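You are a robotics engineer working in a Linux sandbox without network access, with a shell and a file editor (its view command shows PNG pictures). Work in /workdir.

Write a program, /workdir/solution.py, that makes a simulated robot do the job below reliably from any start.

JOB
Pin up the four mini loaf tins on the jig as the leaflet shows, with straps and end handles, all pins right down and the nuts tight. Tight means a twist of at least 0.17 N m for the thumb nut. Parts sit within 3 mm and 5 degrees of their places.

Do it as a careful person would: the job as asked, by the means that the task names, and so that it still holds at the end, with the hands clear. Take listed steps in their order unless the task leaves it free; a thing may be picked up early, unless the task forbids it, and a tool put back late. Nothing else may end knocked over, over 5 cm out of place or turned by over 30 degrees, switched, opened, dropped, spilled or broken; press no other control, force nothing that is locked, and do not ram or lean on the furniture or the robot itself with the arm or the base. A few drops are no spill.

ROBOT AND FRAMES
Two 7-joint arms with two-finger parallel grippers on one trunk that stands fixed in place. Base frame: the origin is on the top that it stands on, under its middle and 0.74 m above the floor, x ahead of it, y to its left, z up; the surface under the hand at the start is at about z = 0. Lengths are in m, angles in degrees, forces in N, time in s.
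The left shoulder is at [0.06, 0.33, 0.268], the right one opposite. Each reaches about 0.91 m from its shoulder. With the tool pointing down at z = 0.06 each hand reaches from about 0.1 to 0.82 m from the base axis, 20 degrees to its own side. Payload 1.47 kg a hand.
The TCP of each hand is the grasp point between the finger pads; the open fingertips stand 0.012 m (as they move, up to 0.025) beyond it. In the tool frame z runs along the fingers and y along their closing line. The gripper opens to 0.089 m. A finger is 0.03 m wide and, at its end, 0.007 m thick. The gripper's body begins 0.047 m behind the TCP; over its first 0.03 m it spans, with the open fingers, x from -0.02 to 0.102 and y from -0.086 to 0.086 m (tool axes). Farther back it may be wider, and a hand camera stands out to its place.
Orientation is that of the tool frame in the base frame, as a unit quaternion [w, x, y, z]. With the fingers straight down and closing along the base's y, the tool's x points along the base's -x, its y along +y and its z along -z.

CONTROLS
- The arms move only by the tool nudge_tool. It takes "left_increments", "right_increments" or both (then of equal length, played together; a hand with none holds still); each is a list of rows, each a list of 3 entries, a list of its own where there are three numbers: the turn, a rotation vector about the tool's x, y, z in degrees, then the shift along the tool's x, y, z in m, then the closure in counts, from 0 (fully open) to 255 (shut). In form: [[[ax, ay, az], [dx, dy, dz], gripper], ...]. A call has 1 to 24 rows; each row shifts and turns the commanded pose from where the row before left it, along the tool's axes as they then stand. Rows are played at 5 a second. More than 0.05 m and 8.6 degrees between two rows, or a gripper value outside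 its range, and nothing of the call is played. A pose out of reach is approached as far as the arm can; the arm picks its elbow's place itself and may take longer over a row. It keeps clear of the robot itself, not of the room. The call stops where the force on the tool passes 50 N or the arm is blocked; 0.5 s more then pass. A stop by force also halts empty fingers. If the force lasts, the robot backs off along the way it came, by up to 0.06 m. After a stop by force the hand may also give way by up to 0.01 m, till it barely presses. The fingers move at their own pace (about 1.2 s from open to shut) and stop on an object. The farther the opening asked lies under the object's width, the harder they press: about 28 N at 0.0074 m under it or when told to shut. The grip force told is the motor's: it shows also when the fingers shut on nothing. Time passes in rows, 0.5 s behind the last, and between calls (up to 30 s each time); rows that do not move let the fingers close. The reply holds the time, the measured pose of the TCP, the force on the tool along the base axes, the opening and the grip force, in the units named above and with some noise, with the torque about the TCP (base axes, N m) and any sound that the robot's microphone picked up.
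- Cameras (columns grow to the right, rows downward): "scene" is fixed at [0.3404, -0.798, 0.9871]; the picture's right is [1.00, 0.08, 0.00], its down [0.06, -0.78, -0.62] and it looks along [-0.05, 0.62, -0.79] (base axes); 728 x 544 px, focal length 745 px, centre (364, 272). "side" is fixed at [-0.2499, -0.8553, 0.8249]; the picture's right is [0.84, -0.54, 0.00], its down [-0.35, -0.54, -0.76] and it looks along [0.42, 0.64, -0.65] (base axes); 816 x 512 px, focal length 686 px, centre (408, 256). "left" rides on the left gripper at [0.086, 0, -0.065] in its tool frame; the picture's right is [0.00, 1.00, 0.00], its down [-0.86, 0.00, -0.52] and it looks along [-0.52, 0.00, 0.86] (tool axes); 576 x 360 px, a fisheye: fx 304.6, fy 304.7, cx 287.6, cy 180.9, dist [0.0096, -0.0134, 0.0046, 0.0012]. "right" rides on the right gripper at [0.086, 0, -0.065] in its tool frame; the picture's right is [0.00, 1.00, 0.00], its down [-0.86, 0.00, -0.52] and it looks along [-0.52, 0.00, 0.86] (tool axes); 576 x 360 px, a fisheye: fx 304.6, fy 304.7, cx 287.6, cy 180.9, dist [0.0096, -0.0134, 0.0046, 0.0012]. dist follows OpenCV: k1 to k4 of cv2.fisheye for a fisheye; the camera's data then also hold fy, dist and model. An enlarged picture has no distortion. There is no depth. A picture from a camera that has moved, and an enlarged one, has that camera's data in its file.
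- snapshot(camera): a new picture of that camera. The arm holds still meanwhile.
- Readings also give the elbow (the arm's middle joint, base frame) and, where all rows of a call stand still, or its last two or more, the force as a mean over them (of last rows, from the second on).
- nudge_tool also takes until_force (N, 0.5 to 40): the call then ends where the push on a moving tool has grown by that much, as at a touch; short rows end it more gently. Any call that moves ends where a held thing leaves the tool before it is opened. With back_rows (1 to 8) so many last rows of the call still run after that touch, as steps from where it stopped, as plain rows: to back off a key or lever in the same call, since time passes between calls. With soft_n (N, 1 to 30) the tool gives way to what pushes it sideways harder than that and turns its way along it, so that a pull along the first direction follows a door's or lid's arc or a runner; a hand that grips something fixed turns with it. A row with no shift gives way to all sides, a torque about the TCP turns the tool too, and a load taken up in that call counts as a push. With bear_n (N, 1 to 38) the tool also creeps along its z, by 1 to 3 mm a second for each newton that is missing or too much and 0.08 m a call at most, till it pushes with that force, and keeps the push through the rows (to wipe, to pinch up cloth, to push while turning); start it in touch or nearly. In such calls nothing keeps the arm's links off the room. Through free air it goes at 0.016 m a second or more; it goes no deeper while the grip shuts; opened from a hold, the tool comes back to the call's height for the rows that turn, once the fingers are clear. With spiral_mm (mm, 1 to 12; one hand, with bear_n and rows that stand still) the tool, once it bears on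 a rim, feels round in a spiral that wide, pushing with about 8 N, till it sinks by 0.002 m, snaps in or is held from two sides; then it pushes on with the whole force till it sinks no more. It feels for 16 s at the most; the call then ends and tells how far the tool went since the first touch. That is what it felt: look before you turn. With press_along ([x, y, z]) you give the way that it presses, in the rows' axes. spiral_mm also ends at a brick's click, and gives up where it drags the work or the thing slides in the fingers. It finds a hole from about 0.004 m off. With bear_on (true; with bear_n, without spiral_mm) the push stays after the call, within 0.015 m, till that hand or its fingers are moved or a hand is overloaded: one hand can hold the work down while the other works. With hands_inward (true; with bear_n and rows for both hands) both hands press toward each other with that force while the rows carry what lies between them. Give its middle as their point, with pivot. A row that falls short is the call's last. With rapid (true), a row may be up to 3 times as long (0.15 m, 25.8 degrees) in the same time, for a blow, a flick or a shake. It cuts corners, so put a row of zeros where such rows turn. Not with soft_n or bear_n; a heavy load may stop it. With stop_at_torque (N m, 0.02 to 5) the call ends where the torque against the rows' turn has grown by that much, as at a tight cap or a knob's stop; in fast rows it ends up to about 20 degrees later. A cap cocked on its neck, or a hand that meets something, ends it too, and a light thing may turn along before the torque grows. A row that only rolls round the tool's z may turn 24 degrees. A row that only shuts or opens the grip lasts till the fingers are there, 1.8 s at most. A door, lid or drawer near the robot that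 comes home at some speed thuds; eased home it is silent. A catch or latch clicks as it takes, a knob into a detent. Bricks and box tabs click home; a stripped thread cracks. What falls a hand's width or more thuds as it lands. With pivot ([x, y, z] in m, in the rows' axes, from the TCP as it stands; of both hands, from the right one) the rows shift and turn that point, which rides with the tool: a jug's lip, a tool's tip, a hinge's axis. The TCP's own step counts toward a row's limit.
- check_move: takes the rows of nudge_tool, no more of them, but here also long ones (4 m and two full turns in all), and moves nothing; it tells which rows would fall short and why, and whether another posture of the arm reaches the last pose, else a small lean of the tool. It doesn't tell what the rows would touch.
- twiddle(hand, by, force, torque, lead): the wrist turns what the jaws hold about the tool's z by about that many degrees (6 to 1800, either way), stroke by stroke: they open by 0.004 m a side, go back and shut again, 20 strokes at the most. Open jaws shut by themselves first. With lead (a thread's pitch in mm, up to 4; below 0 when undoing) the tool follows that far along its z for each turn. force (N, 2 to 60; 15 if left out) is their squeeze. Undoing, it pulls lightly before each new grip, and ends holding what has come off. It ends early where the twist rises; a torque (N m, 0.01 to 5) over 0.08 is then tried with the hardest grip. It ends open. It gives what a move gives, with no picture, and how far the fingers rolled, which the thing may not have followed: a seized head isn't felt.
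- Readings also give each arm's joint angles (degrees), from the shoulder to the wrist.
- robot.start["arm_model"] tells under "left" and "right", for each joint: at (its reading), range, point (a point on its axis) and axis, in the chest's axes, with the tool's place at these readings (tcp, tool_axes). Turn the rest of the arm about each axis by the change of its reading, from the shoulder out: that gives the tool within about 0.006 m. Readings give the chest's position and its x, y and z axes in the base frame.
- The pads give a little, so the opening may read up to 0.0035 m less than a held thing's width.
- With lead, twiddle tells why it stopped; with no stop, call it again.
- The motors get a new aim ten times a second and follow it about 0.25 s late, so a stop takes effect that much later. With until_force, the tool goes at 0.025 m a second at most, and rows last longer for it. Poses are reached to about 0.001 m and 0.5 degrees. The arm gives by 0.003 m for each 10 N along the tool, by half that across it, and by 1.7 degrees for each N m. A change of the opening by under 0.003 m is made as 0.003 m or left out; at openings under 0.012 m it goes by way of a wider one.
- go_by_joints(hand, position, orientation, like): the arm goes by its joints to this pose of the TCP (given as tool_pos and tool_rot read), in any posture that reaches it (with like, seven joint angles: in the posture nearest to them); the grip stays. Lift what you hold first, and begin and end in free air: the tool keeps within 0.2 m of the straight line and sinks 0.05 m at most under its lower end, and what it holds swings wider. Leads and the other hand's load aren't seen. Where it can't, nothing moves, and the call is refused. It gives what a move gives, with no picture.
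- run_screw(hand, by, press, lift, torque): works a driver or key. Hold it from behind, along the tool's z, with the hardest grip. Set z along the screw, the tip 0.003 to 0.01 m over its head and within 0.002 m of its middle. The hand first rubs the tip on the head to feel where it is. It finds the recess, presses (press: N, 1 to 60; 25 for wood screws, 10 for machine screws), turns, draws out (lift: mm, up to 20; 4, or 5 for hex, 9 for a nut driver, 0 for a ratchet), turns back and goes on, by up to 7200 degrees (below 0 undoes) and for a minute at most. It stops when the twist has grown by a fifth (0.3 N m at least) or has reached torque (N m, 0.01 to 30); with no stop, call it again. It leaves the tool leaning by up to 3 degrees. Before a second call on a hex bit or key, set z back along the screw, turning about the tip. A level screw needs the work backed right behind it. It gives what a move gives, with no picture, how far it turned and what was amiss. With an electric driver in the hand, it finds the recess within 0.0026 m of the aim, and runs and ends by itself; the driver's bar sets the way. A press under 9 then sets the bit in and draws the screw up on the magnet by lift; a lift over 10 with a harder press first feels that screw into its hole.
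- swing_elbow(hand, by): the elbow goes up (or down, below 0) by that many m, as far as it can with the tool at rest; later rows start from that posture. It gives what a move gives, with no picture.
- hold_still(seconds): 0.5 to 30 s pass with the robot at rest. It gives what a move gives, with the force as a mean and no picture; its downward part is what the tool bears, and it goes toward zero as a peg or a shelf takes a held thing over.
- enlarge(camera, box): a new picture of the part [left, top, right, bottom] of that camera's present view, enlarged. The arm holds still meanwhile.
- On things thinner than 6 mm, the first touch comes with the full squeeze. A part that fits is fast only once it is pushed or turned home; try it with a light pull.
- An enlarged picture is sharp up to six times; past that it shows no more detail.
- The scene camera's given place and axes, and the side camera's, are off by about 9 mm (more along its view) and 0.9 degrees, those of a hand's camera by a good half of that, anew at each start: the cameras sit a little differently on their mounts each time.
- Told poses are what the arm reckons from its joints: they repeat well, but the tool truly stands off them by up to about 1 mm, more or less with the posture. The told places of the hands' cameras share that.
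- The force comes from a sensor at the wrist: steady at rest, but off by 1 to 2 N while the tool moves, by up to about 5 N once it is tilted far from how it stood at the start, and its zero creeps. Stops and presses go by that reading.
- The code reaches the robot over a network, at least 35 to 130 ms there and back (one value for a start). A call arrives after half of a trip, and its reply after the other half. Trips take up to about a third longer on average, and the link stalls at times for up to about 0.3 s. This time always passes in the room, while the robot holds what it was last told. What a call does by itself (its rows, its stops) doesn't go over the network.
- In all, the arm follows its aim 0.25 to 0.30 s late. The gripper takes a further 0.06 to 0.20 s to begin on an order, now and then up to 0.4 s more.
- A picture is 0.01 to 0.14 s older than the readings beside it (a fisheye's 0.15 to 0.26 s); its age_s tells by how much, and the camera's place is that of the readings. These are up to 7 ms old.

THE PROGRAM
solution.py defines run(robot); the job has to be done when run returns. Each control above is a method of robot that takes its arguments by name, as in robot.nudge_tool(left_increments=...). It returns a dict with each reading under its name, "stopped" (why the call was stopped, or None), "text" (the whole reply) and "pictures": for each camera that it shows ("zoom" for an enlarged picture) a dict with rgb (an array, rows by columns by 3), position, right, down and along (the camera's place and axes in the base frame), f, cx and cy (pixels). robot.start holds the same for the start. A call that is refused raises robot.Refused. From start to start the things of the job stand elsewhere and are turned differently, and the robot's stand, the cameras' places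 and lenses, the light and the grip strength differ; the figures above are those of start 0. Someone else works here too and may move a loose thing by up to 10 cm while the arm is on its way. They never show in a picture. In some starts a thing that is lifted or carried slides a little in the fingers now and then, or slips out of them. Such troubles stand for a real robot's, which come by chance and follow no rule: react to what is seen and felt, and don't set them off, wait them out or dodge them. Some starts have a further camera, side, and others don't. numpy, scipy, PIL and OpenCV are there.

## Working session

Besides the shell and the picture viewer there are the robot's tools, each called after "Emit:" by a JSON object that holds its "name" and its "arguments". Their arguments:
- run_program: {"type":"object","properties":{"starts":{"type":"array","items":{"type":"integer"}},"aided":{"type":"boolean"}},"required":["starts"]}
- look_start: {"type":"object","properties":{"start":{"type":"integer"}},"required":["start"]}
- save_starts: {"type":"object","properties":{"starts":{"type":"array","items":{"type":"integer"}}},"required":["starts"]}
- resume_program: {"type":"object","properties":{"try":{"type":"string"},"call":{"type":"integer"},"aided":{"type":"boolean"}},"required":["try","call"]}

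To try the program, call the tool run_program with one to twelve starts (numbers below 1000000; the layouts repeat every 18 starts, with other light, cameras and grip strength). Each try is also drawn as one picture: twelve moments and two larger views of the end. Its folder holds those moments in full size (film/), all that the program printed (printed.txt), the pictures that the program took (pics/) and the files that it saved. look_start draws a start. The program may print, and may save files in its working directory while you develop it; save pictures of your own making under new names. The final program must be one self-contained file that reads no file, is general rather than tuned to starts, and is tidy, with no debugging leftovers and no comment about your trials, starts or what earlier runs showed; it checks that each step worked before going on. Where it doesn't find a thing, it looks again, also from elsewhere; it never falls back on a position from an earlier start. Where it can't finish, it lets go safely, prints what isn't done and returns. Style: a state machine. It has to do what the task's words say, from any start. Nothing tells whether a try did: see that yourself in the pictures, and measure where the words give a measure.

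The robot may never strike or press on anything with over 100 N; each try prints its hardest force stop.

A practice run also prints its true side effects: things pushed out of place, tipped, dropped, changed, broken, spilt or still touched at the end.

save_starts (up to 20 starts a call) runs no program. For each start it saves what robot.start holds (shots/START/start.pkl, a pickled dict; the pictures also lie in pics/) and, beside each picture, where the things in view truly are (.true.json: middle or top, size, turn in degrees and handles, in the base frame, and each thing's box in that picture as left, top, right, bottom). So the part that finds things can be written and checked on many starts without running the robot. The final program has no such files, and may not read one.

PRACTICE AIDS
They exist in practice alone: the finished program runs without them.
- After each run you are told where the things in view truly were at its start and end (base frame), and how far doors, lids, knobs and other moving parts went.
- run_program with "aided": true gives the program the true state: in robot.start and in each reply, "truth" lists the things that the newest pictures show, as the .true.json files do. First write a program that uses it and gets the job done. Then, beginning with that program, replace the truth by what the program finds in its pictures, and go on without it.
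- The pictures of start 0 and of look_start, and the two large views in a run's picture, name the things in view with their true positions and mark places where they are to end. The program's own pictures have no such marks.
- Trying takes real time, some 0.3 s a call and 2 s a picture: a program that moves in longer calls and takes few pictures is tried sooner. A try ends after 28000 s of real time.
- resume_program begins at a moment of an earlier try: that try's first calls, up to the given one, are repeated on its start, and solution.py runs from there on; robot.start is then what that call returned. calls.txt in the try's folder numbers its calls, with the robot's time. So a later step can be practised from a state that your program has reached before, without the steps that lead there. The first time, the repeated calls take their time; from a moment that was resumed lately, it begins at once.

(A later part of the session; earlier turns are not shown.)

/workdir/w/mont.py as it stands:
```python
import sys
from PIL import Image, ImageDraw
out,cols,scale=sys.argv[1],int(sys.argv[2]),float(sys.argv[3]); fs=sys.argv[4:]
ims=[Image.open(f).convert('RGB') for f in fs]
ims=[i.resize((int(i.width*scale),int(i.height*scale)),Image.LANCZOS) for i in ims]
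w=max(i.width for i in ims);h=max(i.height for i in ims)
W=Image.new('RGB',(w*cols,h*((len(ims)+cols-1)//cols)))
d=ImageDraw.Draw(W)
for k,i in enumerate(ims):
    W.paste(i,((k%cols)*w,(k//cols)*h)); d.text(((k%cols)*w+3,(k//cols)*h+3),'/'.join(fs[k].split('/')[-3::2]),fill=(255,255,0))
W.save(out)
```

```bash
cd /workdir; for s in 1 2 5 11 0; do echo == $s; cat runs/012_start$s/out.txt; done
```

```text
== 1
left [33.8, -24.1, 10.4, 144.8, 5.0, 59.2, -8.5] [11.6, 0.3, -4.5, 47.6, -0.2, 132.0, 6.9]
 tin [0.094, 0.236, 0.021] -172.0
right [34.7, 4.9, 26.0, 116.2, -2.1, 59.6, 4.4] [15.6, -0.6, -8.7, 49.1, -0.1, 131.2, 6.6]
 tin [0.094, 0.236, 0.021] -172.0
== 2
left [19.4, -26.0, 23.5, 144.5, 11.7, 60.2, -14.5] [10.2, -0.3, -3.3, 48.7, 0.0, 131.4, 7.1]
 tin [0.138, 0.209, 0.021] -114.99999999999997
    0 -30  | YES  0.07  -49  177   47 | YES  0.09  -43  172   43 | YES  0.11  -39  167   39
    0 -15  | YES -0.01  -68  187   58 | YES  0.01  -61  183   54 | YES  0.03  -55  178   51
  180  15  | YES  0.10  -77  174  103 | YES  0.09  -82  179   99 |  -   0.08  -86  183   97
  180  30  | YES  0.14  -68  163  111 | YES  0.14  -72  168  108 | YES  0.12  -76  173  105
  180  45  | YES  0.15  -63  152  118 | YES  0.15  -66  157  115 | YES  0.14  -69  162  113
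right [33.6, 4.7, 27.3, 116.8, -2.5, 59.1, 4.5] [1.6, 0.3, 5.5, 47.8, -0.3, 132.0, 6.8]
 tin [0.138, 0.209, 0.021] -114.99999999999997
    0 -30  | YES  0.10   -3  134  126 | YES  0.11   -7  140  129 | YES  0.11  -11  146  132
    0 -15  |  -   0.12    3  120  143 |  -   0.12    1  127  147 | YES  0.12   -1  133  151
  180  15  | YES  0.12    0  133   51 |  -   0.12    3  127   47 |  -   0.12    4  121   44
  180  30  | YES  0.11   -9  147  101 | YES  0.11   -3  140   95 | YES  0.10    0  134   88
  180  45  | YES  0.09  -41  159   50 | YES  0.06  -48  153   67 | YES  0.09   -4  144  125
  180  60  |  -   0.05  -60  166   55 |  -   0.06  -66  162   64 | YES  0.06  -73  158   79
== 5
left [31.9, -24.1, 12.2, 144.6, 5.7, 59.3, -9.1] [3.6, 0.1, 3.7, 48.1, -0.3, 131.8, 6.9]
 tin [0.185, 0.274, 0.021] -148.0
    0  15  | YES -0.01  -60  179  126 | YES -0.02  -66  183  122 | room -0.04  0.02  
    0  30  | YES  0.01  -41  168  144 | YES -0.00  -47  173  138 | YES -0.01  -54  177  133
    0  45  | YES  0.03  -30  155  174 | hand               | hand              
    0  60  | YES  0.05  -25  152  193 | hand               | hand              
  180 -30  | YES  0.09  -43  177   27 | YES  0.09  -38  172   24 | YES  0.10  -36  168   22
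  180 -15  |  -   0.08  -67  188   36 | YES  0.08  -59  184   33 | YES  0.09  -51  180   30
 tin [0.458, 0.476, 0.021] -208.0
    0 -15  | YES  0.05  -33  153  114 | YES  0.03  -39  146  116 | hand              
    0   0  | YES  0.05  -27  149  136 | YES  0.04  -29  150  133 | YES  0.04  -30  152  130
    0  15  | YES  0.07  -24  146  149 | YES  0.06  -24  146  148 | YES  0.04  -25  148  147
    0  30  | hand               | room  0.06 -0.01   | YES  0.07  -23  145  155
  180 -15  | YES  0.05  -25  147   39 | YES  0.07  -24  146   38 | YES  0.08  -24  145   37
  180   0  | YES  0.03  -30  152   57 | YES  0.04  -28  150   55 | YES  0.06  -26  149   52
  180  15  | hand               | YES  0.01  -39  147   95 | YES  0.04  -32  155   87
right [27.1, 5.0, 34.0, 116.5, -3.4, 59.2, 5.1] [12.2, -0.3, -5.8, 48.8, 0.4, 131.5, 6.6]
 tin [0.185, 0.274, 0.021] -148.0
    0   0  | YES  0.14    8  114  116 | YES  0.14    7  114  114 |  -   0.14    7  115  112
    0  15  | YES  0.14    9  113  127 | YES  0.14    8  113  123 |  -   0.14    8  114  120
  180 -15  |  -   0.14   12  109   52 | YES  0.14   13  108   50 | YES  0.14   14  107   48
  180   0  |  -   0.14   10  112   63 | YES  0.14   12  111   61 | YES  0.14   13  109   58
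 tin [0.458, 0.476, 0.021] -208.0
== 11
left [37.8, -23.9, 6.6, 144.8, 3.2, 59.0, -7.4] [-4.3, -0.2, 11.2, 48.5, -0.1, 131.5, 6.9]
 tin [0.098, 0.213, 0.021] -193.0
    0  30  | YES  0.01  -37  171  152 | YES -0.01  -44  176  147 | room -0.03  0.03  
  180 -30  |  -   0.05  -47  179   20 | YES  0.07  -39  175   18 | hand              
  180 -15  |  -  -0.02  -74  191   31 | YES  0.01  -65  186   25 | hand              
 tin [0.223, 0.396, 0.021] -17.0
    0 -30  | YES  0.08  -34  167   11 | YES  0.09  -30  162   11 | YES  0.09  -28  157   11
    0 -15  | YES  0.06  -52  178   14 | YES  0.07  -44  174   13 | YES  0.07  -38  169   12
    0   0  |  -   0.04  -81  189   24 | YES  0.04  -71  185   19 | YES  0.05  -61  181   17
  180   0  | YES  0.09  -60  182  133 |  -   0.09  -68  186  130 |  -   0.09  -76  191  127
  180  15  | YES  0.11  -40  170  149 | YES  0.10  -46  175  144 | YES  0.10  -53  179  139
  180  30  | YES  0.11  -27  157  165 | YES  0.11  -31  162  161 | YES  0.11  -36  167  157
  180  45  | YES  0.10  -23  147  175 | YES  0.11  -24  149  174 | YES  0.11  -25  155  172
  180  60  | room  0.06 -0.02   | YES  0.07  -23  147  180 | YES  0.07  -23  148  180
 tin [0.425, 0.484, 0.021] -50.99999999999999
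    0 -30  | YES  0.09  -24  145   45 | YES  0.11  -23  144   44 | YES  0.10  -22  144   43
    0 -15  | YES  0.05  -27  149   58 | YES  0.07  -26  147   55 | YES  0.09  -25  146   53
    0   0  | YES  0.01  -33  154   86 | YES  0.03  -31  152   82 | YES  0.05  -29  151   78
  180   0  | YES  0.06  -29  151  110 | YES  0.04  -31  152  106 | YES  0.03  -36  145  103
  180  15  | YES  0.08  -24  147  132 | YES  0.06  -25  148  130 | YES  0.05  -26  150  128
  180  30  | YES  0.10  -23  145  145 | YES  0.10  -23  146  144 | YES  0.09  -23  147  143
  180  45  | hand               | hand               | YES  0.08  -22  145  152
right [17.1, 5.9, 44.6, 116.5, -4.8, 59.6, 6.4] [19.0, -0.2, -12.1, 48.5, 0.1, 131.5, 6.9]
 tin [0.098, 0.213, 0.021] -193.0
    0  30  | YES  0.10    8  115   89 | YES  0.10    8  116   86 |  -   0.10    7  116   84
    0  45  | hand               | hand               | YES  0.05    8  116   93
  180 -30  |  -   0.11    7  115   80 | YES  0.11    7  114   77 | hand              
  180 -15  |  -   0.13    7  115  101 | YES  0.13    7  115   97 | hand              
 tin [0.223, 0.396, 0.021] -17.0
 tin [0.425, 0.484, 0.021] -50.99999999999999
== 0
left [24.8, -9.4, 28.9, 130.8, 5.4, 57.7, -7.0] [-14.7, -0.2, 21.8, 48.5, -0.3, 131.5, 6.8]
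 tin [0.055, 0.139, 0.021] 17.000000000000014
    0 -30  | room -0.04  0.04   | YES -0.02  -55  179   40 | YES -0.01  -49  177   35
  180  60  | hand               | room -0.00 -0.01   | YES -0.01  -24  167  172
 tin [0.237, 0.362, 0.021] -102.00000000000003
  180   0  | YES  0.02  -70  187   66 |  -   0.02  -66  186   60 | hand              
  180  15  | YES  0.04  -75  188   86 |  -   0.03  -75  189   80 |  -   0.03  -74  189   73
  180  30  | YES  0.06  -68  183  105 |  -   0.05  -72  186  100 |  -   0.05  -75  188   95
  180  45  | YES  0.08  -56  175  124 | YES  0.07  -61  179  120 | YES  0.07  -66  183  116
  180  60  | room  0.06 -0.00   | YES  0.06  -49  170  136 | YES  0.05  -54  174  133
 tin [0.317, 0.203, 0.021] -9.999999999999986
    0 -30  | YES  0.05  -11  143    8 | YES  0.05  -10  137    9 | YES  0.06   -9  131    9
    0 -15  | YES  0.04  -20  157    8 | YES  0.04  -16  151    9 | YES  0.05  -13  146    9
    0   0  | YES  0.02  -40  170    8 | YES  0.03  -33  165    9 | YES  0.03  -26  160   10
    0  15  | YES -0.02  -65  183   13 | YES -0.00  -55  178   10 | YES  0.02  -45  174   11
  180   0  | YES -0.01  -26  160  163 | room -0.04  0.01   | room -0.06  0.01  
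  180  15  | YES  0.03  -11  146  170 | YES  0.02  -15  151  169 | YES  0.00  -20  157  168
  180  30  | YES  0.06   -8  132  172 | YES  0.05   -9  137  172 | YES  0.05   -9  143  172
 tin [0.407, 0.342, 0.021] -246.0
    0 -15  | YES  0.03  -30  155   88 | room  0.01 -0.00   | hand              
    0   0  | YES  0.03  -22  151  116 | YES  0.03  -25  154  111 | YES  0.03  -28  156  105
    0  15  | YES  0.03  -13  143  141 | YES  0.02  -16  146  138 | YES  0.02  -19  149  134
    0  30  | YES  0.04   -9  133  154 | YES  0.03   -9  137  152 | YES  0.02  -11  140  151
    0  45  | YES  0.07   -8  130  160 | YES  0.06   -8  131  160 | YES  0.04   -8  133  159
    0  60  | hand               | hand               | YES  0.06   -8  131  164
  180 -30  | YES  0.04  -12  141   39 | YES  0.05  -10  137   37 | YES  0.05   -9  133   35
  180 -15  | YES  0.03  -19  149   52 | YES  0.03  -16  146   49 | YES  0.04  -14  143   46
  180   0  | YES  0.01  -26  156   71 | YES  0.02  -23  154   67 | YES  0.02  -21  151   63
  180  15  | hand               | room -0.02 -0.00   | YES  0.00  -28  155   99
right [13.1, -14.7, 38.1, 133.8, 10.9, 58.3, -5.2] [3.6, -0.9, 3.0, 49.8, 0.2, 130.9, 6.5]
 tin [0.055, 0.139, 0.021] 17.000000000000014
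    0 -30  | YES  0.12  -11  130   63 | YES  0.12  -10  130   62 | YES  0.12   -9  129   60
    0 -15  |  -   0.13  -13  133   79 |  -   0.13  -12  132   76 | YES  0.14  -11  131   74
    0   0  | YES  0.14  -16  135  100 |  -   0.14  -15  134   99 |  -   0.14  -14  134   95
    0  15  |  -   0.19  -33  139   70 | YES  0.17  -31  138   71 | YES  0.16  -29  137   74
  180 -15  | YES  0.14  -17  136   84 | YES  0.14  -18  137   82 |  -   0.15  -19  138   79
  180   0  |  -   0.14  -14  134  102 |  -   0.14  -14  134  101 | YES  0.14  -15  135   99
  180  15  | YES  0.14  -12  133  113 |  -   0.14  -13  133  113 |  -   0.14  -13  133  112
  180  30  | YES  0.12  -11  132  118 |  -   0.12  -11  132  118 |  -   0.12  -12  133  118
  180  45  | YES  0.08  -10  131  121 | YES  0.08  -10  132  121 |  -   0.09  -11  132  122
  180  60  | hand               | room  0.03 -0.01   | YES  0.03  -10  132  123
 tin [0.237, 0.362, 0.021] -102.00000000000003
    0 -30  | YES  0.07  -12  131  190 | YES  0.07  -13  132  192 | YES  0.07  -13  132  195
    0 -15  | YES  0.11  -10  130  188 | YES  0.11  -11  130  190 | YES  0.11  -11  131  193
    0   0  |  -   0.12   -8  129  181 |  -   0.14   -9  129  185 | YES  0.14   -9  129  188
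  180   0  | YES  0.14   -4  126   18 |  -   0.14   -5  126   18 | hand              
  180  15  | YES  0.11   -7  129   21 | YES  0.11   -7  129   19 | YES  0.11   -6  128   19
  180  30  | YES  0.07   -9  132   35 | YES  0.07   -8  131   32 | YES  0.07   -8  131   28
  180  45  | YES  0.04  -11  134   61 | YES  0.04  -10  133   64 | YES  0.05  -10  133   72
 tin [0.317, 0.203, 0.021] -9.999999999999986
    0 -30  | YES  0.12   -4  126   69 | YES  0.11   -4  125   67 | YES  0.09   -3  125   66
    0 -15  | YES  0.13   -4  126   80 | YES  0.13   -3  125   77 | YES  0.14   -3  125   75
    0   0  | YES  0.14   -3  126   96 | YES  0.14   -2  125   93 | YES  0.14   -2  125   90
    0  15  | YES  0.14   -7  129  113 | YES  0.14   -6  129  109 | YES  0.14   -6  128  106
    0  30  |  -   0.13   -9  131  127 |  -   0.13   -9  131  124 | YES  0.12   -8  130  122
  180 -30  | YES  0.13  -12  131   63 |  -   0.13  -12  131   61 |  -   0.13  -12  132   59
  180 -15  | YES  0.14  -10  131   77 | YES  0.14  -11  131   74 | YES  0.14  -11  131   71
  180   0  | YES  0.14   -9  130   91 | YES  0.14   -9  130   88 | YES  0.14   -9  130   85
  180  15  | YES  0.13   -8  129  101 | YES  0.13   -8  130   99 | YES  0.13   -9  130   97
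  180  30  | YES  0.08   -7  129  110 | YES  0.10   -8  130  108 | YES  0.11   -8  130  106
 tin [0.407, 0.342, 0.021] -246.0
    0  15  | YES  0.10   -2  125   47 | YES  0.12   -3  126   47 |  -   0.07   -2  125   50
    0  30  | YES  0.08   -4  127   58 | YES  0.08   -4  127   55 | YES  0.08   -3  127   53
    0  45  | YES  0.05   -6  129   76 | YES  0.05   -6  129   71 | YES  0.04   -5  129   68
    0  60  | hand               | hand               | YES  0.00   -7  130   86
  180 -30  | YES  0.09   -8  128  119 | YES  0.09   -8  128  116 | YES  0.09   -8  129  113
  180 -15  |  -   0.08   -6  127  128 | YES  0.12   -6  127  128 | YES  0.11   -7  127  127
```

```bash
cd /workdir; ls runs/011_start2/pics | grep png | tr '\n' ' '; python - <<'E'
import glob,os
fs=[]
for s in ('011_start2','011_start14'):
    a=sorted(glob.glob(f'/workdir/runs/{s}/pics/*_left.png'))[1:]; b=sorted(glob.glob(f'/workdir/runs/{s}/pics/*_right.png'))[1:]
    fs+=a[1:]+b
os.system('python /workdir/w/mont.py /workdir/w/a.png 3 1.0 '+' '.join(fs))
E
```

```text
000_left.png 000_right.png 000_scene.png 000_side.png 007_left.png 011_zoom.png 014_zoom.png 018_zoom.png 021_zoom.png 025_zoom.png 028_zoom.png 032_left.png 035_left.png 039_left.png 045_zoom.png 048_zoom.png 052_zoom.png 055_zoom.png 059_zoom.png 062_zoom.png 066_right.png 069_right.png 073_right.png 081_zoom.png 086_zoom.png 090_zoom.png 113_zoom.png 122_zoom.png 127_zoom.png 
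```

View /workdir/w/a.png

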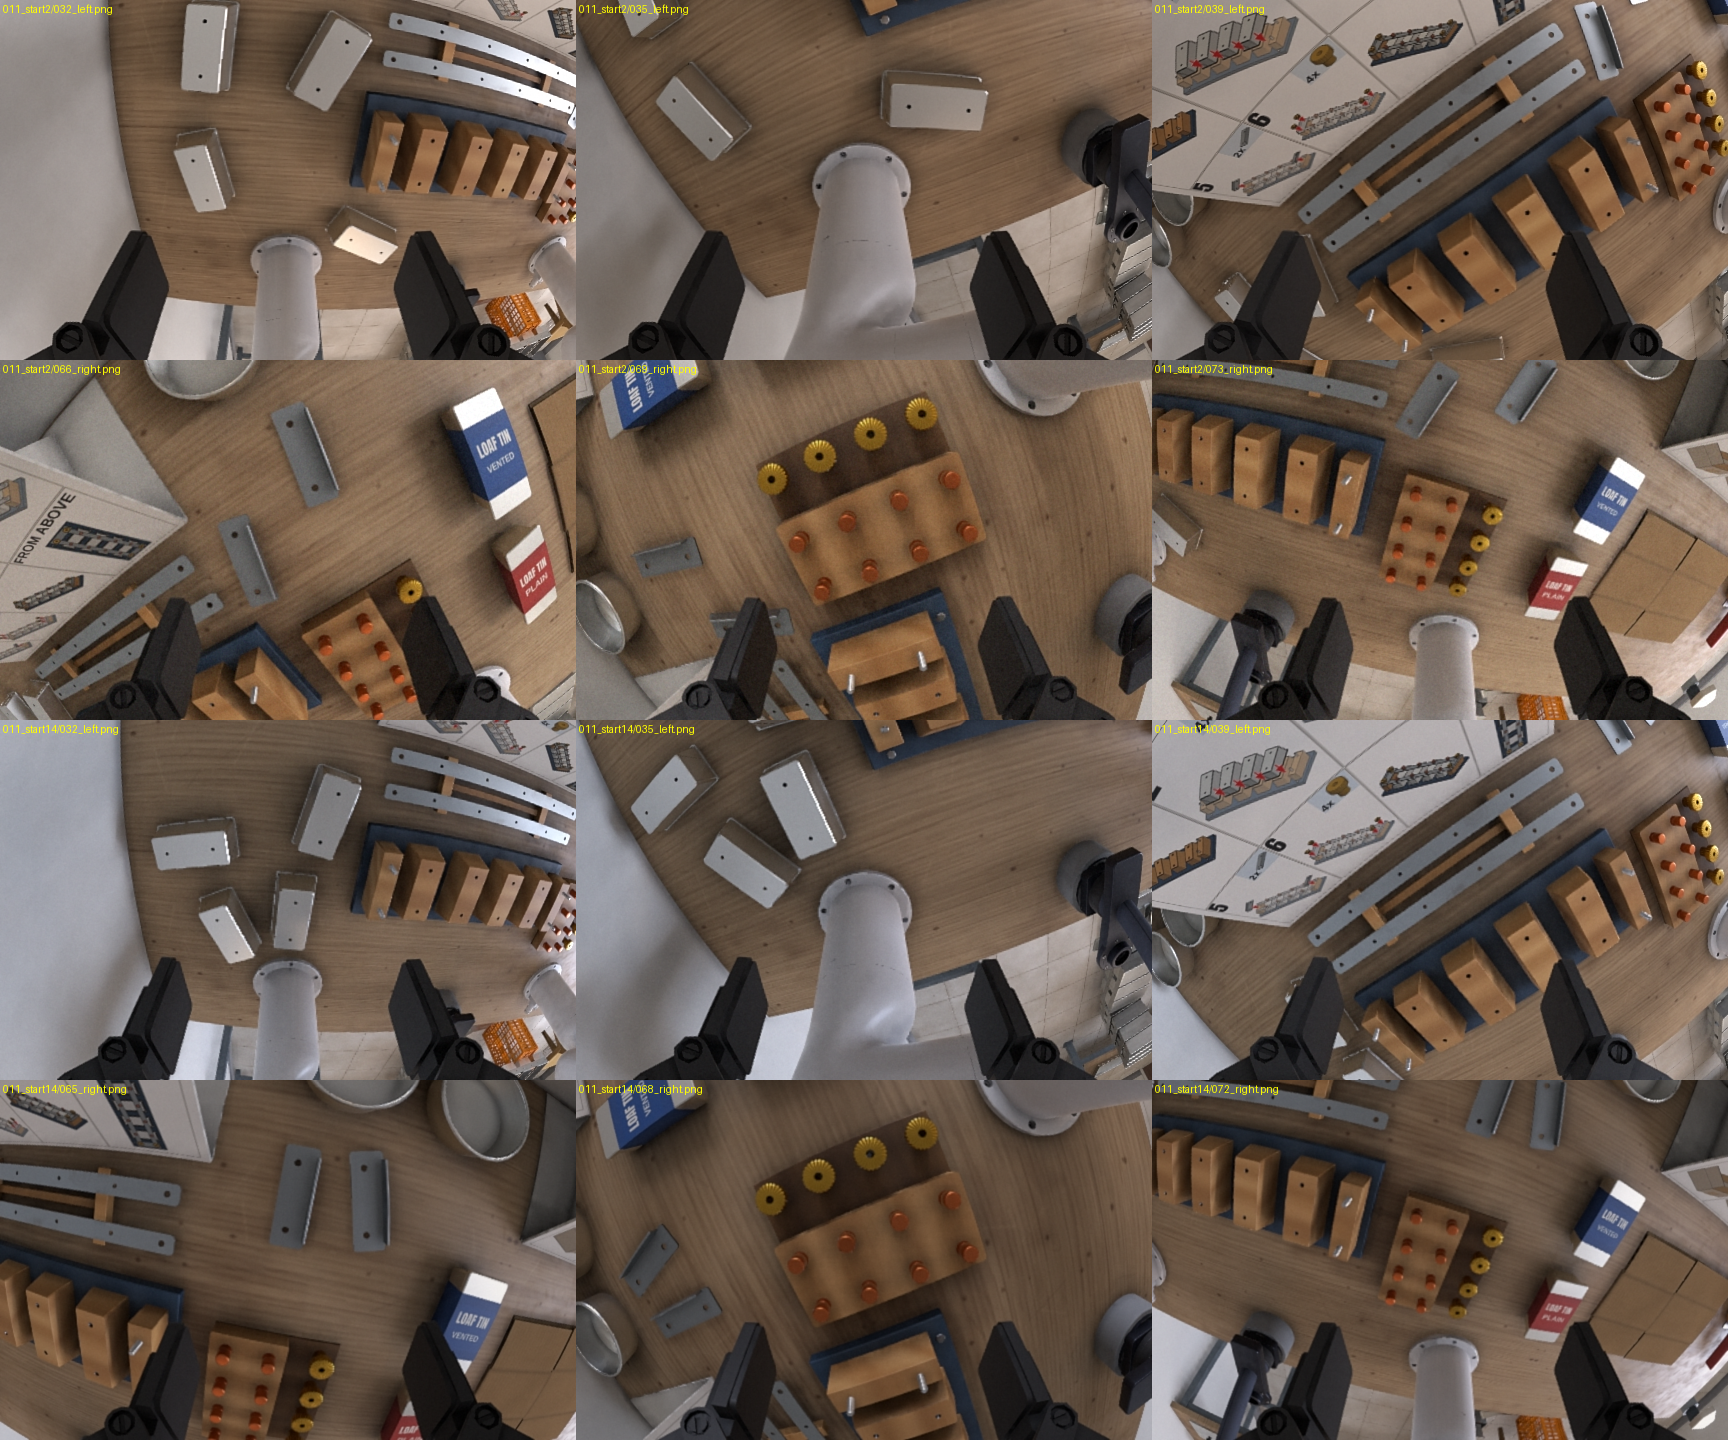

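```bash
cd /workdir; ls; ls src w runs; cat src/10_geometry.py src/20_view.py
```

```text
pics
runs
shots
solution.py
src
start0
w
runs:
002_start0
003_start0
004_start1
005_start0
006_start0
006_start1
006_start11
006_start14
007_start4
008_start4
009_start4
010_start0
010_start1
010_start11
010_start14
010_start16
010_start2
010_start4
010_start5
011_start0
011_start1
011_start11
011_start14
011_start2
011_start5
012_start0
012_start1
012_start11
012_start2
012_start5

src:
10_geometry.py
20_view.py
25_arm.py
30_hand.py
40_jig.py
45_room.py

w:
a.png
b.png
ba.py
base.py
exp.py
lay.py
logrobot.py
mont.py
probe.py
probe2.py
rd.py
scenes0.png
scenes1.png
t1.py
t2.py
t3.py
t4.py
t5.py
t6.py
t7.py
t8.py
t9.py
import numpy as np
import cv2
from scipy.optimize import least_squares
from scipy.spatial.transform import Rotation

# ---------------------------------------------------------------------------
# Geometry.  A pose is a 4x4 matrix; lengths are in metres, angles in degrees.
# ---------------------------------------------------------------------------


def wrap(angle, period=360.0):
    return (angle + period / 2) % period - period / 2


def pose(position=(0, 0, 0), turn=(0, 0, 0)):
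    """A pose from a position and a rotation vector."""
    result = np.eye(4)
    result[:3, :3] = Rotation.from_rotvec(turn, degrees=True).as_matrix()
    result[:3, 3] = position
    return result


def flat(x, y, z=0.0, yaw=0.0):
    return pose((x, y, z), (0, 0, yaw))


def shifted(start, x=0.0, y=0.0, z=0.0):
    """The pose moved along the base's axes."""
    return pose((x, y, z)) @ start


def at_height(start, z):
    return shifted(start, z=z - start[2, 3])


def inverse(matrix):
    return np.linalg.inv(matrix)


def apply(matrix, points):
    return np.asarray(points, float) @ matrix[:3, :3].T + matrix[:3, 3]


def turn_of(matrix):
    return Rotation.from_matrix(matrix[:3, :3]).as_rotvec(degrees=True)


def bearing(vector):
    return np.degrees(np.arctan2(vector[1], vector[0]))


def yaw_of(matrix):
    """Heading of a pose's x axis, read off its (nearly level) y axis."""
    return bearing(matrix[:3, 1]) - 90 * np.sign(matrix[2, 2])


def lean_of(matrix):
    """Angle between a pose's z axis and the vertical line."""
    return np.degrees(np.arccos(min(1.0, abs(matrix[2, 2]))))


def gap(a, b):
    """Level distance between two poses."""
    return np.linalg.norm(a[:2, 3] - b[:2, 3])


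def fingers_down(position, facing, tilt=0.0):
    """A tool pose with the camera towards `facing`, raised by `tilt`."""
    return flat(*position, facing) @ pose(turn=(0, -tilt, 0)) @ pose(turn=(180, 0, 0))


def fingertip_reach(opening):
    """How far the fingertips stand beyond the TCP."""
    return np.interp(opening, [0, 0.015, 0.03, 0.045, 0.06, 0.075, 0.089],
                     [0.0245, 0.0254, 0.0252, 0.0238, 0.0212, 0.0175, 0.0125])


class Setback(Exception):
    """A step did not work; the state machine decides how to go on."""


# ---------------------------------------------------------------------------
# Pictures and outline fitting
# ---------------------------------------------------------------------------

CAMERA_MOUNT = (pose((0.086, 0, -0.0648), (0, -31.13, 0)) @ pose(turn=(0, 0, 90)))


def colour_channels(rgb):
    """Log brightness, log red/green and log green/blue."""
    r, g, b = np.moveaxis(np.log(rgb.astype(np.float32) + 14), -1, 0)
    return np.stack([(r + g + b) / 3, r - g, g - b], -1)


def edge_field(channels, blur, floor):
    """Edge directions as doubled-angle vectors whose length saturates at 1."""
    smooth = cv2.GaussianBlur(channels * np.float32([1, 1.5, 1.5]), (0, 0), blur)
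    dx = cv2.Sobel(smooth, cv2.CV_32F, 1, 0) / 8
    dy = cv2.Sobel(smooth, cv2.CV_32F, 0, 1) / 8
    xx, yy, xy = (dx * dx).sum(-1), (dy * dy).sum(-1), (dx * dy).sum(-1)
    return np.stack([xx - yy, 2 * xy], -1) / (xx + yy + floor ** 2)[..., None]


def lookup(image, pixels):
    """Bilinear samples of an image at pixels of any leading shape."""
    flat_pixels = pixels.reshape(-1, 2).astype(np.float32)
    count = len(flat_pixels)
    rows = np.zeros((-(-count // 2048) * 2048, 2), np.float32)
    rows[:count] = flat_pixels
    values = cv2.remap(image, rows.reshape(-1, 2048, 2), None, cv2.INTER_LINEAR,
                       borderMode=cv2.BORDER_REPLICATE)
    return values.reshape(len(rows), -1)[:count].reshape(*pixels.shape[:-1], -1)


def project(lens, points):
    """Pixels of points that are given in the camera's own frame."""
    x, y, z = np.moveaxis(points, -1, 0)
    if lens.get("model") == "fisheye":
        radius = np.maximum(np.hypot(x, y), 1e-9)
        angle = np.arctan2(radius, z)
        scale = angle * np.polyval([*lens["dist"][::-1], 1], np.minimum(angle, 1.3) ** 2) / radius
    else:
        scale = 1 / np.maximum(z, 1e-4)
    return np.stack([lens["f"] * x * scale + lens["cx"],
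                     lens.get("fy", lens["f"]) * y * scale + lens["cy"]], -1)


class View:
    """A hand camera's picture with the tool's pose at that moment."""

    def __init__(self, picture, tool, mount):
        self.lens = picture
        self.tool = tool
        self.camera = tool @ mount
        self.channels = colour_channels(picture["rgb"])
        self._fields = {}

    @property
    def eye(self):
        return self.camera[:3, 3]

    def pixels(self, points):
        return project(self.lens, (points - self.eye) @ self.camera[:3, :3])

    def shows(self, pixels, margin=2):
        rows, columns = self.channels.shape[:2]
        return ((pixels >= margin) & (pixels <= [columns - 1 - margin, rows - 1 - margin])).all(-1)

    def pixel_size(self, point):
        return np.linalg.norm(point - self.eye) / self.lens["f"]

    def colours(self, points):
        return lookup(self.channels, self.pixels(points))

    def field(self, blur):
        if blur not in self._fields:
            self._fields[blur] = edge_field(self.channels, blur, 0.022 / blur)
        return self._fields[blur]

    def plan(self, frame, half_x, half_y, step):
        """The picture redrawn on a pose's xy plane: colours, points, coverage."""
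        x, y = np.meshgrid(np.arange(-half_x, half_x + step / 2, step),
                           np.arange(-half_y, half_y + step / 2, step))
        points = apply(frame, np.stack([x, y, np.zeros_like(x)], -1))
        pixels = self.pixels(points)
        return lookup(self.channels, pixels), points, self.shows(pixels)


def circle(x, y, z, radius, count=24, weight=1.0, start=0.0, sweep=360.0):
    """Outline samples: rows of point (3), tangent (3) and weight."""
    a = np.radians(start + sweep * (np.arange(count) + 0.5) / count)
    one = np.ones(count)
    return np.stack([x + radius * np.cos(a), y + radius * np.sin(a), z * one,
                     -np.sin(a), np.cos(a), 0 * one, weight * one], -1)


def line(first, last, count=12, weight=0.3):
    first, last = np.array(first, float), np.array(last, float)
    points = first + np.linspace(0, 1, count)[:, None] * (last - first)
    tangent = (last - first) / np.linalg.norm(last - first)
    return np.hstack([points, np.tile([*tangent, weight], (count, 1))])


def trace(view, outline, places):
    """Pixels and unit normals of an outline at one pose or a stack of them."""
    axes = np.swapaxes(places[..., :3, :3], -1, -2)
    points = outline[:, :3] @ axes + places[..., None, :3, 3]
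    pixels = view.pixels(points)
    along = view.pixels(points + 1e-4 * outline[:, 3:6] @ axes) - pixels
    along /= np.linalg.norm(along, axis=-1, keepdims=True) + 1e-12
    return pixels, along[..., ::-1] * [1, -1]


def support(view, outline, places, blur=1.2):
    """How well the picture's edges follow an outline, from about 0 to 1."""
    pixels, normals = trace(view, outline, places)
    nx, ny = normals[..., 0], normals[..., 1]
    field = lookup(view.field(blur), pixels)
    agreement = field[..., 0] * (nx * nx - ny * ny) + field[..., 1] * 2 * nx * ny
    seen = view.shows(pixels)
    return (np.maximum(agreement, -0.3) * seen).sum(-1) / np.maximum(seen.sum(-1), 0.5 * len(outline))


def nearest_edges(view, pixels, normals, reach):
    """Offsets along the normals to the best edge within reach, and its strength."""
    steps = np.arange(-np.ceil(reach) - 2, np.ceil(reach) + 2.1, 0.5)
    across = pixels[:, None] + steps[:, None] * normals[:, None]
    along = normals[:, None, ::-1] * [1, -1]
    profile = sum(lookup(view.channels, across + k * along) for k in (-1, 0, 1)) / 3
    slope = np.linalg.norm((profile[:, 4:] - profile[:, :-4]) * [1, 1.5, 1.5], axis=-1)
    steps = steps[2:-2]
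    peaks = (slope[:, 1:-1] >= slope[:, :-2]) & (slope[:, 1:-1] >= slope[:, 2:])
    strength = slope[:, 1:-1] ** 2 / (slope[:, 1:-1] ** 2 + 0.1 ** 2)
    merit = peaks * strength * np.exp(-0.5 * (steps[1:-1] / reach) ** 2)
    best = merit.argmax(1)
    rows = np.arange(len(pixels))
    before, top, after = (slope[rows, best + k] for k in range(3))
    fine = np.clip(0.5 * (before - after) / (before - 2 * top + after - 1e-9), -0.5, 0.5)
    return steps[best + 1] + 0.5 * fine, merit[rows, best] * view.shows(pixels)


def fit(view, outline, place, spread, reach, prior=None):
    """Refines a pose until the outline lies on the picture's edges.

    spread: how far the pose may be from `prior` (three lengths, three angles,
    in its own axes).  reach: how far from the outline edges are sought.
    """
    prior = place if prior is None else prior
    spread = np.maximum(spread, 1e-7)
    relative = inverse(prior) @ place
    state = np.r_[relative[:3, 3], turn_of(relative)] / spread

    def placed(values):
        return prior @ pose(values[:3] * spread[:3], values[3:] * spread[3:])

    reach = max(reach / view.pixel_size(apply(place, outline[:, :3].mean(0))), 1.5)
    for _ in range(7):
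        pixels, normals = trace(view, outline, placed(state))
        offsets, strength = nearest_edges(view, pixels, normals, reach)
        slopes = np.stack([((view.pixels(apply(placed(state + 1e-3 * unit), outline[:, :3])) - pixels)
                            * normals).sum(-1) / 1e-3 for unit in np.eye(6)], -1)
        change = np.zeros(6)
        for _ in range(4):
            misfit = (offsets - slopes @ change) / (0.4 * reach)
            weights = outline[:, 6] * strength / (1 + misfit ** 2)
            change = np.linalg.solve(slopes.T * weights @ slopes + np.eye(6),
                                     slopes.T * weights @ offsets - state)
        state = state + change
        reach = max(0.65 * reach, 1.5)
    return placed(state)


def shifts(reach, step):
    """A square grid of level shifts, as poses."""
    steps = np.arange(-reach, reach + step / 2, step)
    grid = np.tile(np.eye(4), (len(steps) ** 2, 1, 1))
    grid[:, 0, 3], grid[:, 1, 3] = (a.ravel() for a in np.meshgrid(steps, steps))
    return grid


def locate(view, outline, place, reach, turn=0.0):
    """Finds an outline near an expected pose in its plane: (pose, support)."""
    size = view.pixel_size(apply(place, outline[:, :3].mean(0)))
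    step = max(size, reach / 20)
    tries = place @ shifts(reach, step)
    best = tries[support(view, outline, tries, 1.2 if step < 1.6 * size else 2.4).argmax()]
    found = fit(view, outline, best, (0.003, 0.003, 0, 0, 0, turn), max(1.5 * step, 0.0005))
    return found, support(view, outline, found)


def peaks(response, least, window):
    """Rows and columns of a map's local maxima, the strongest first."""
    tops = (response >= cv2.dilate(response, np.ones((window, window)))) & (response > least)
    rows, columns = np.nonzero(tops)
    order = np.argsort(-response[rows, columns])
    return list(zip(rows[order], columns[order]))
```

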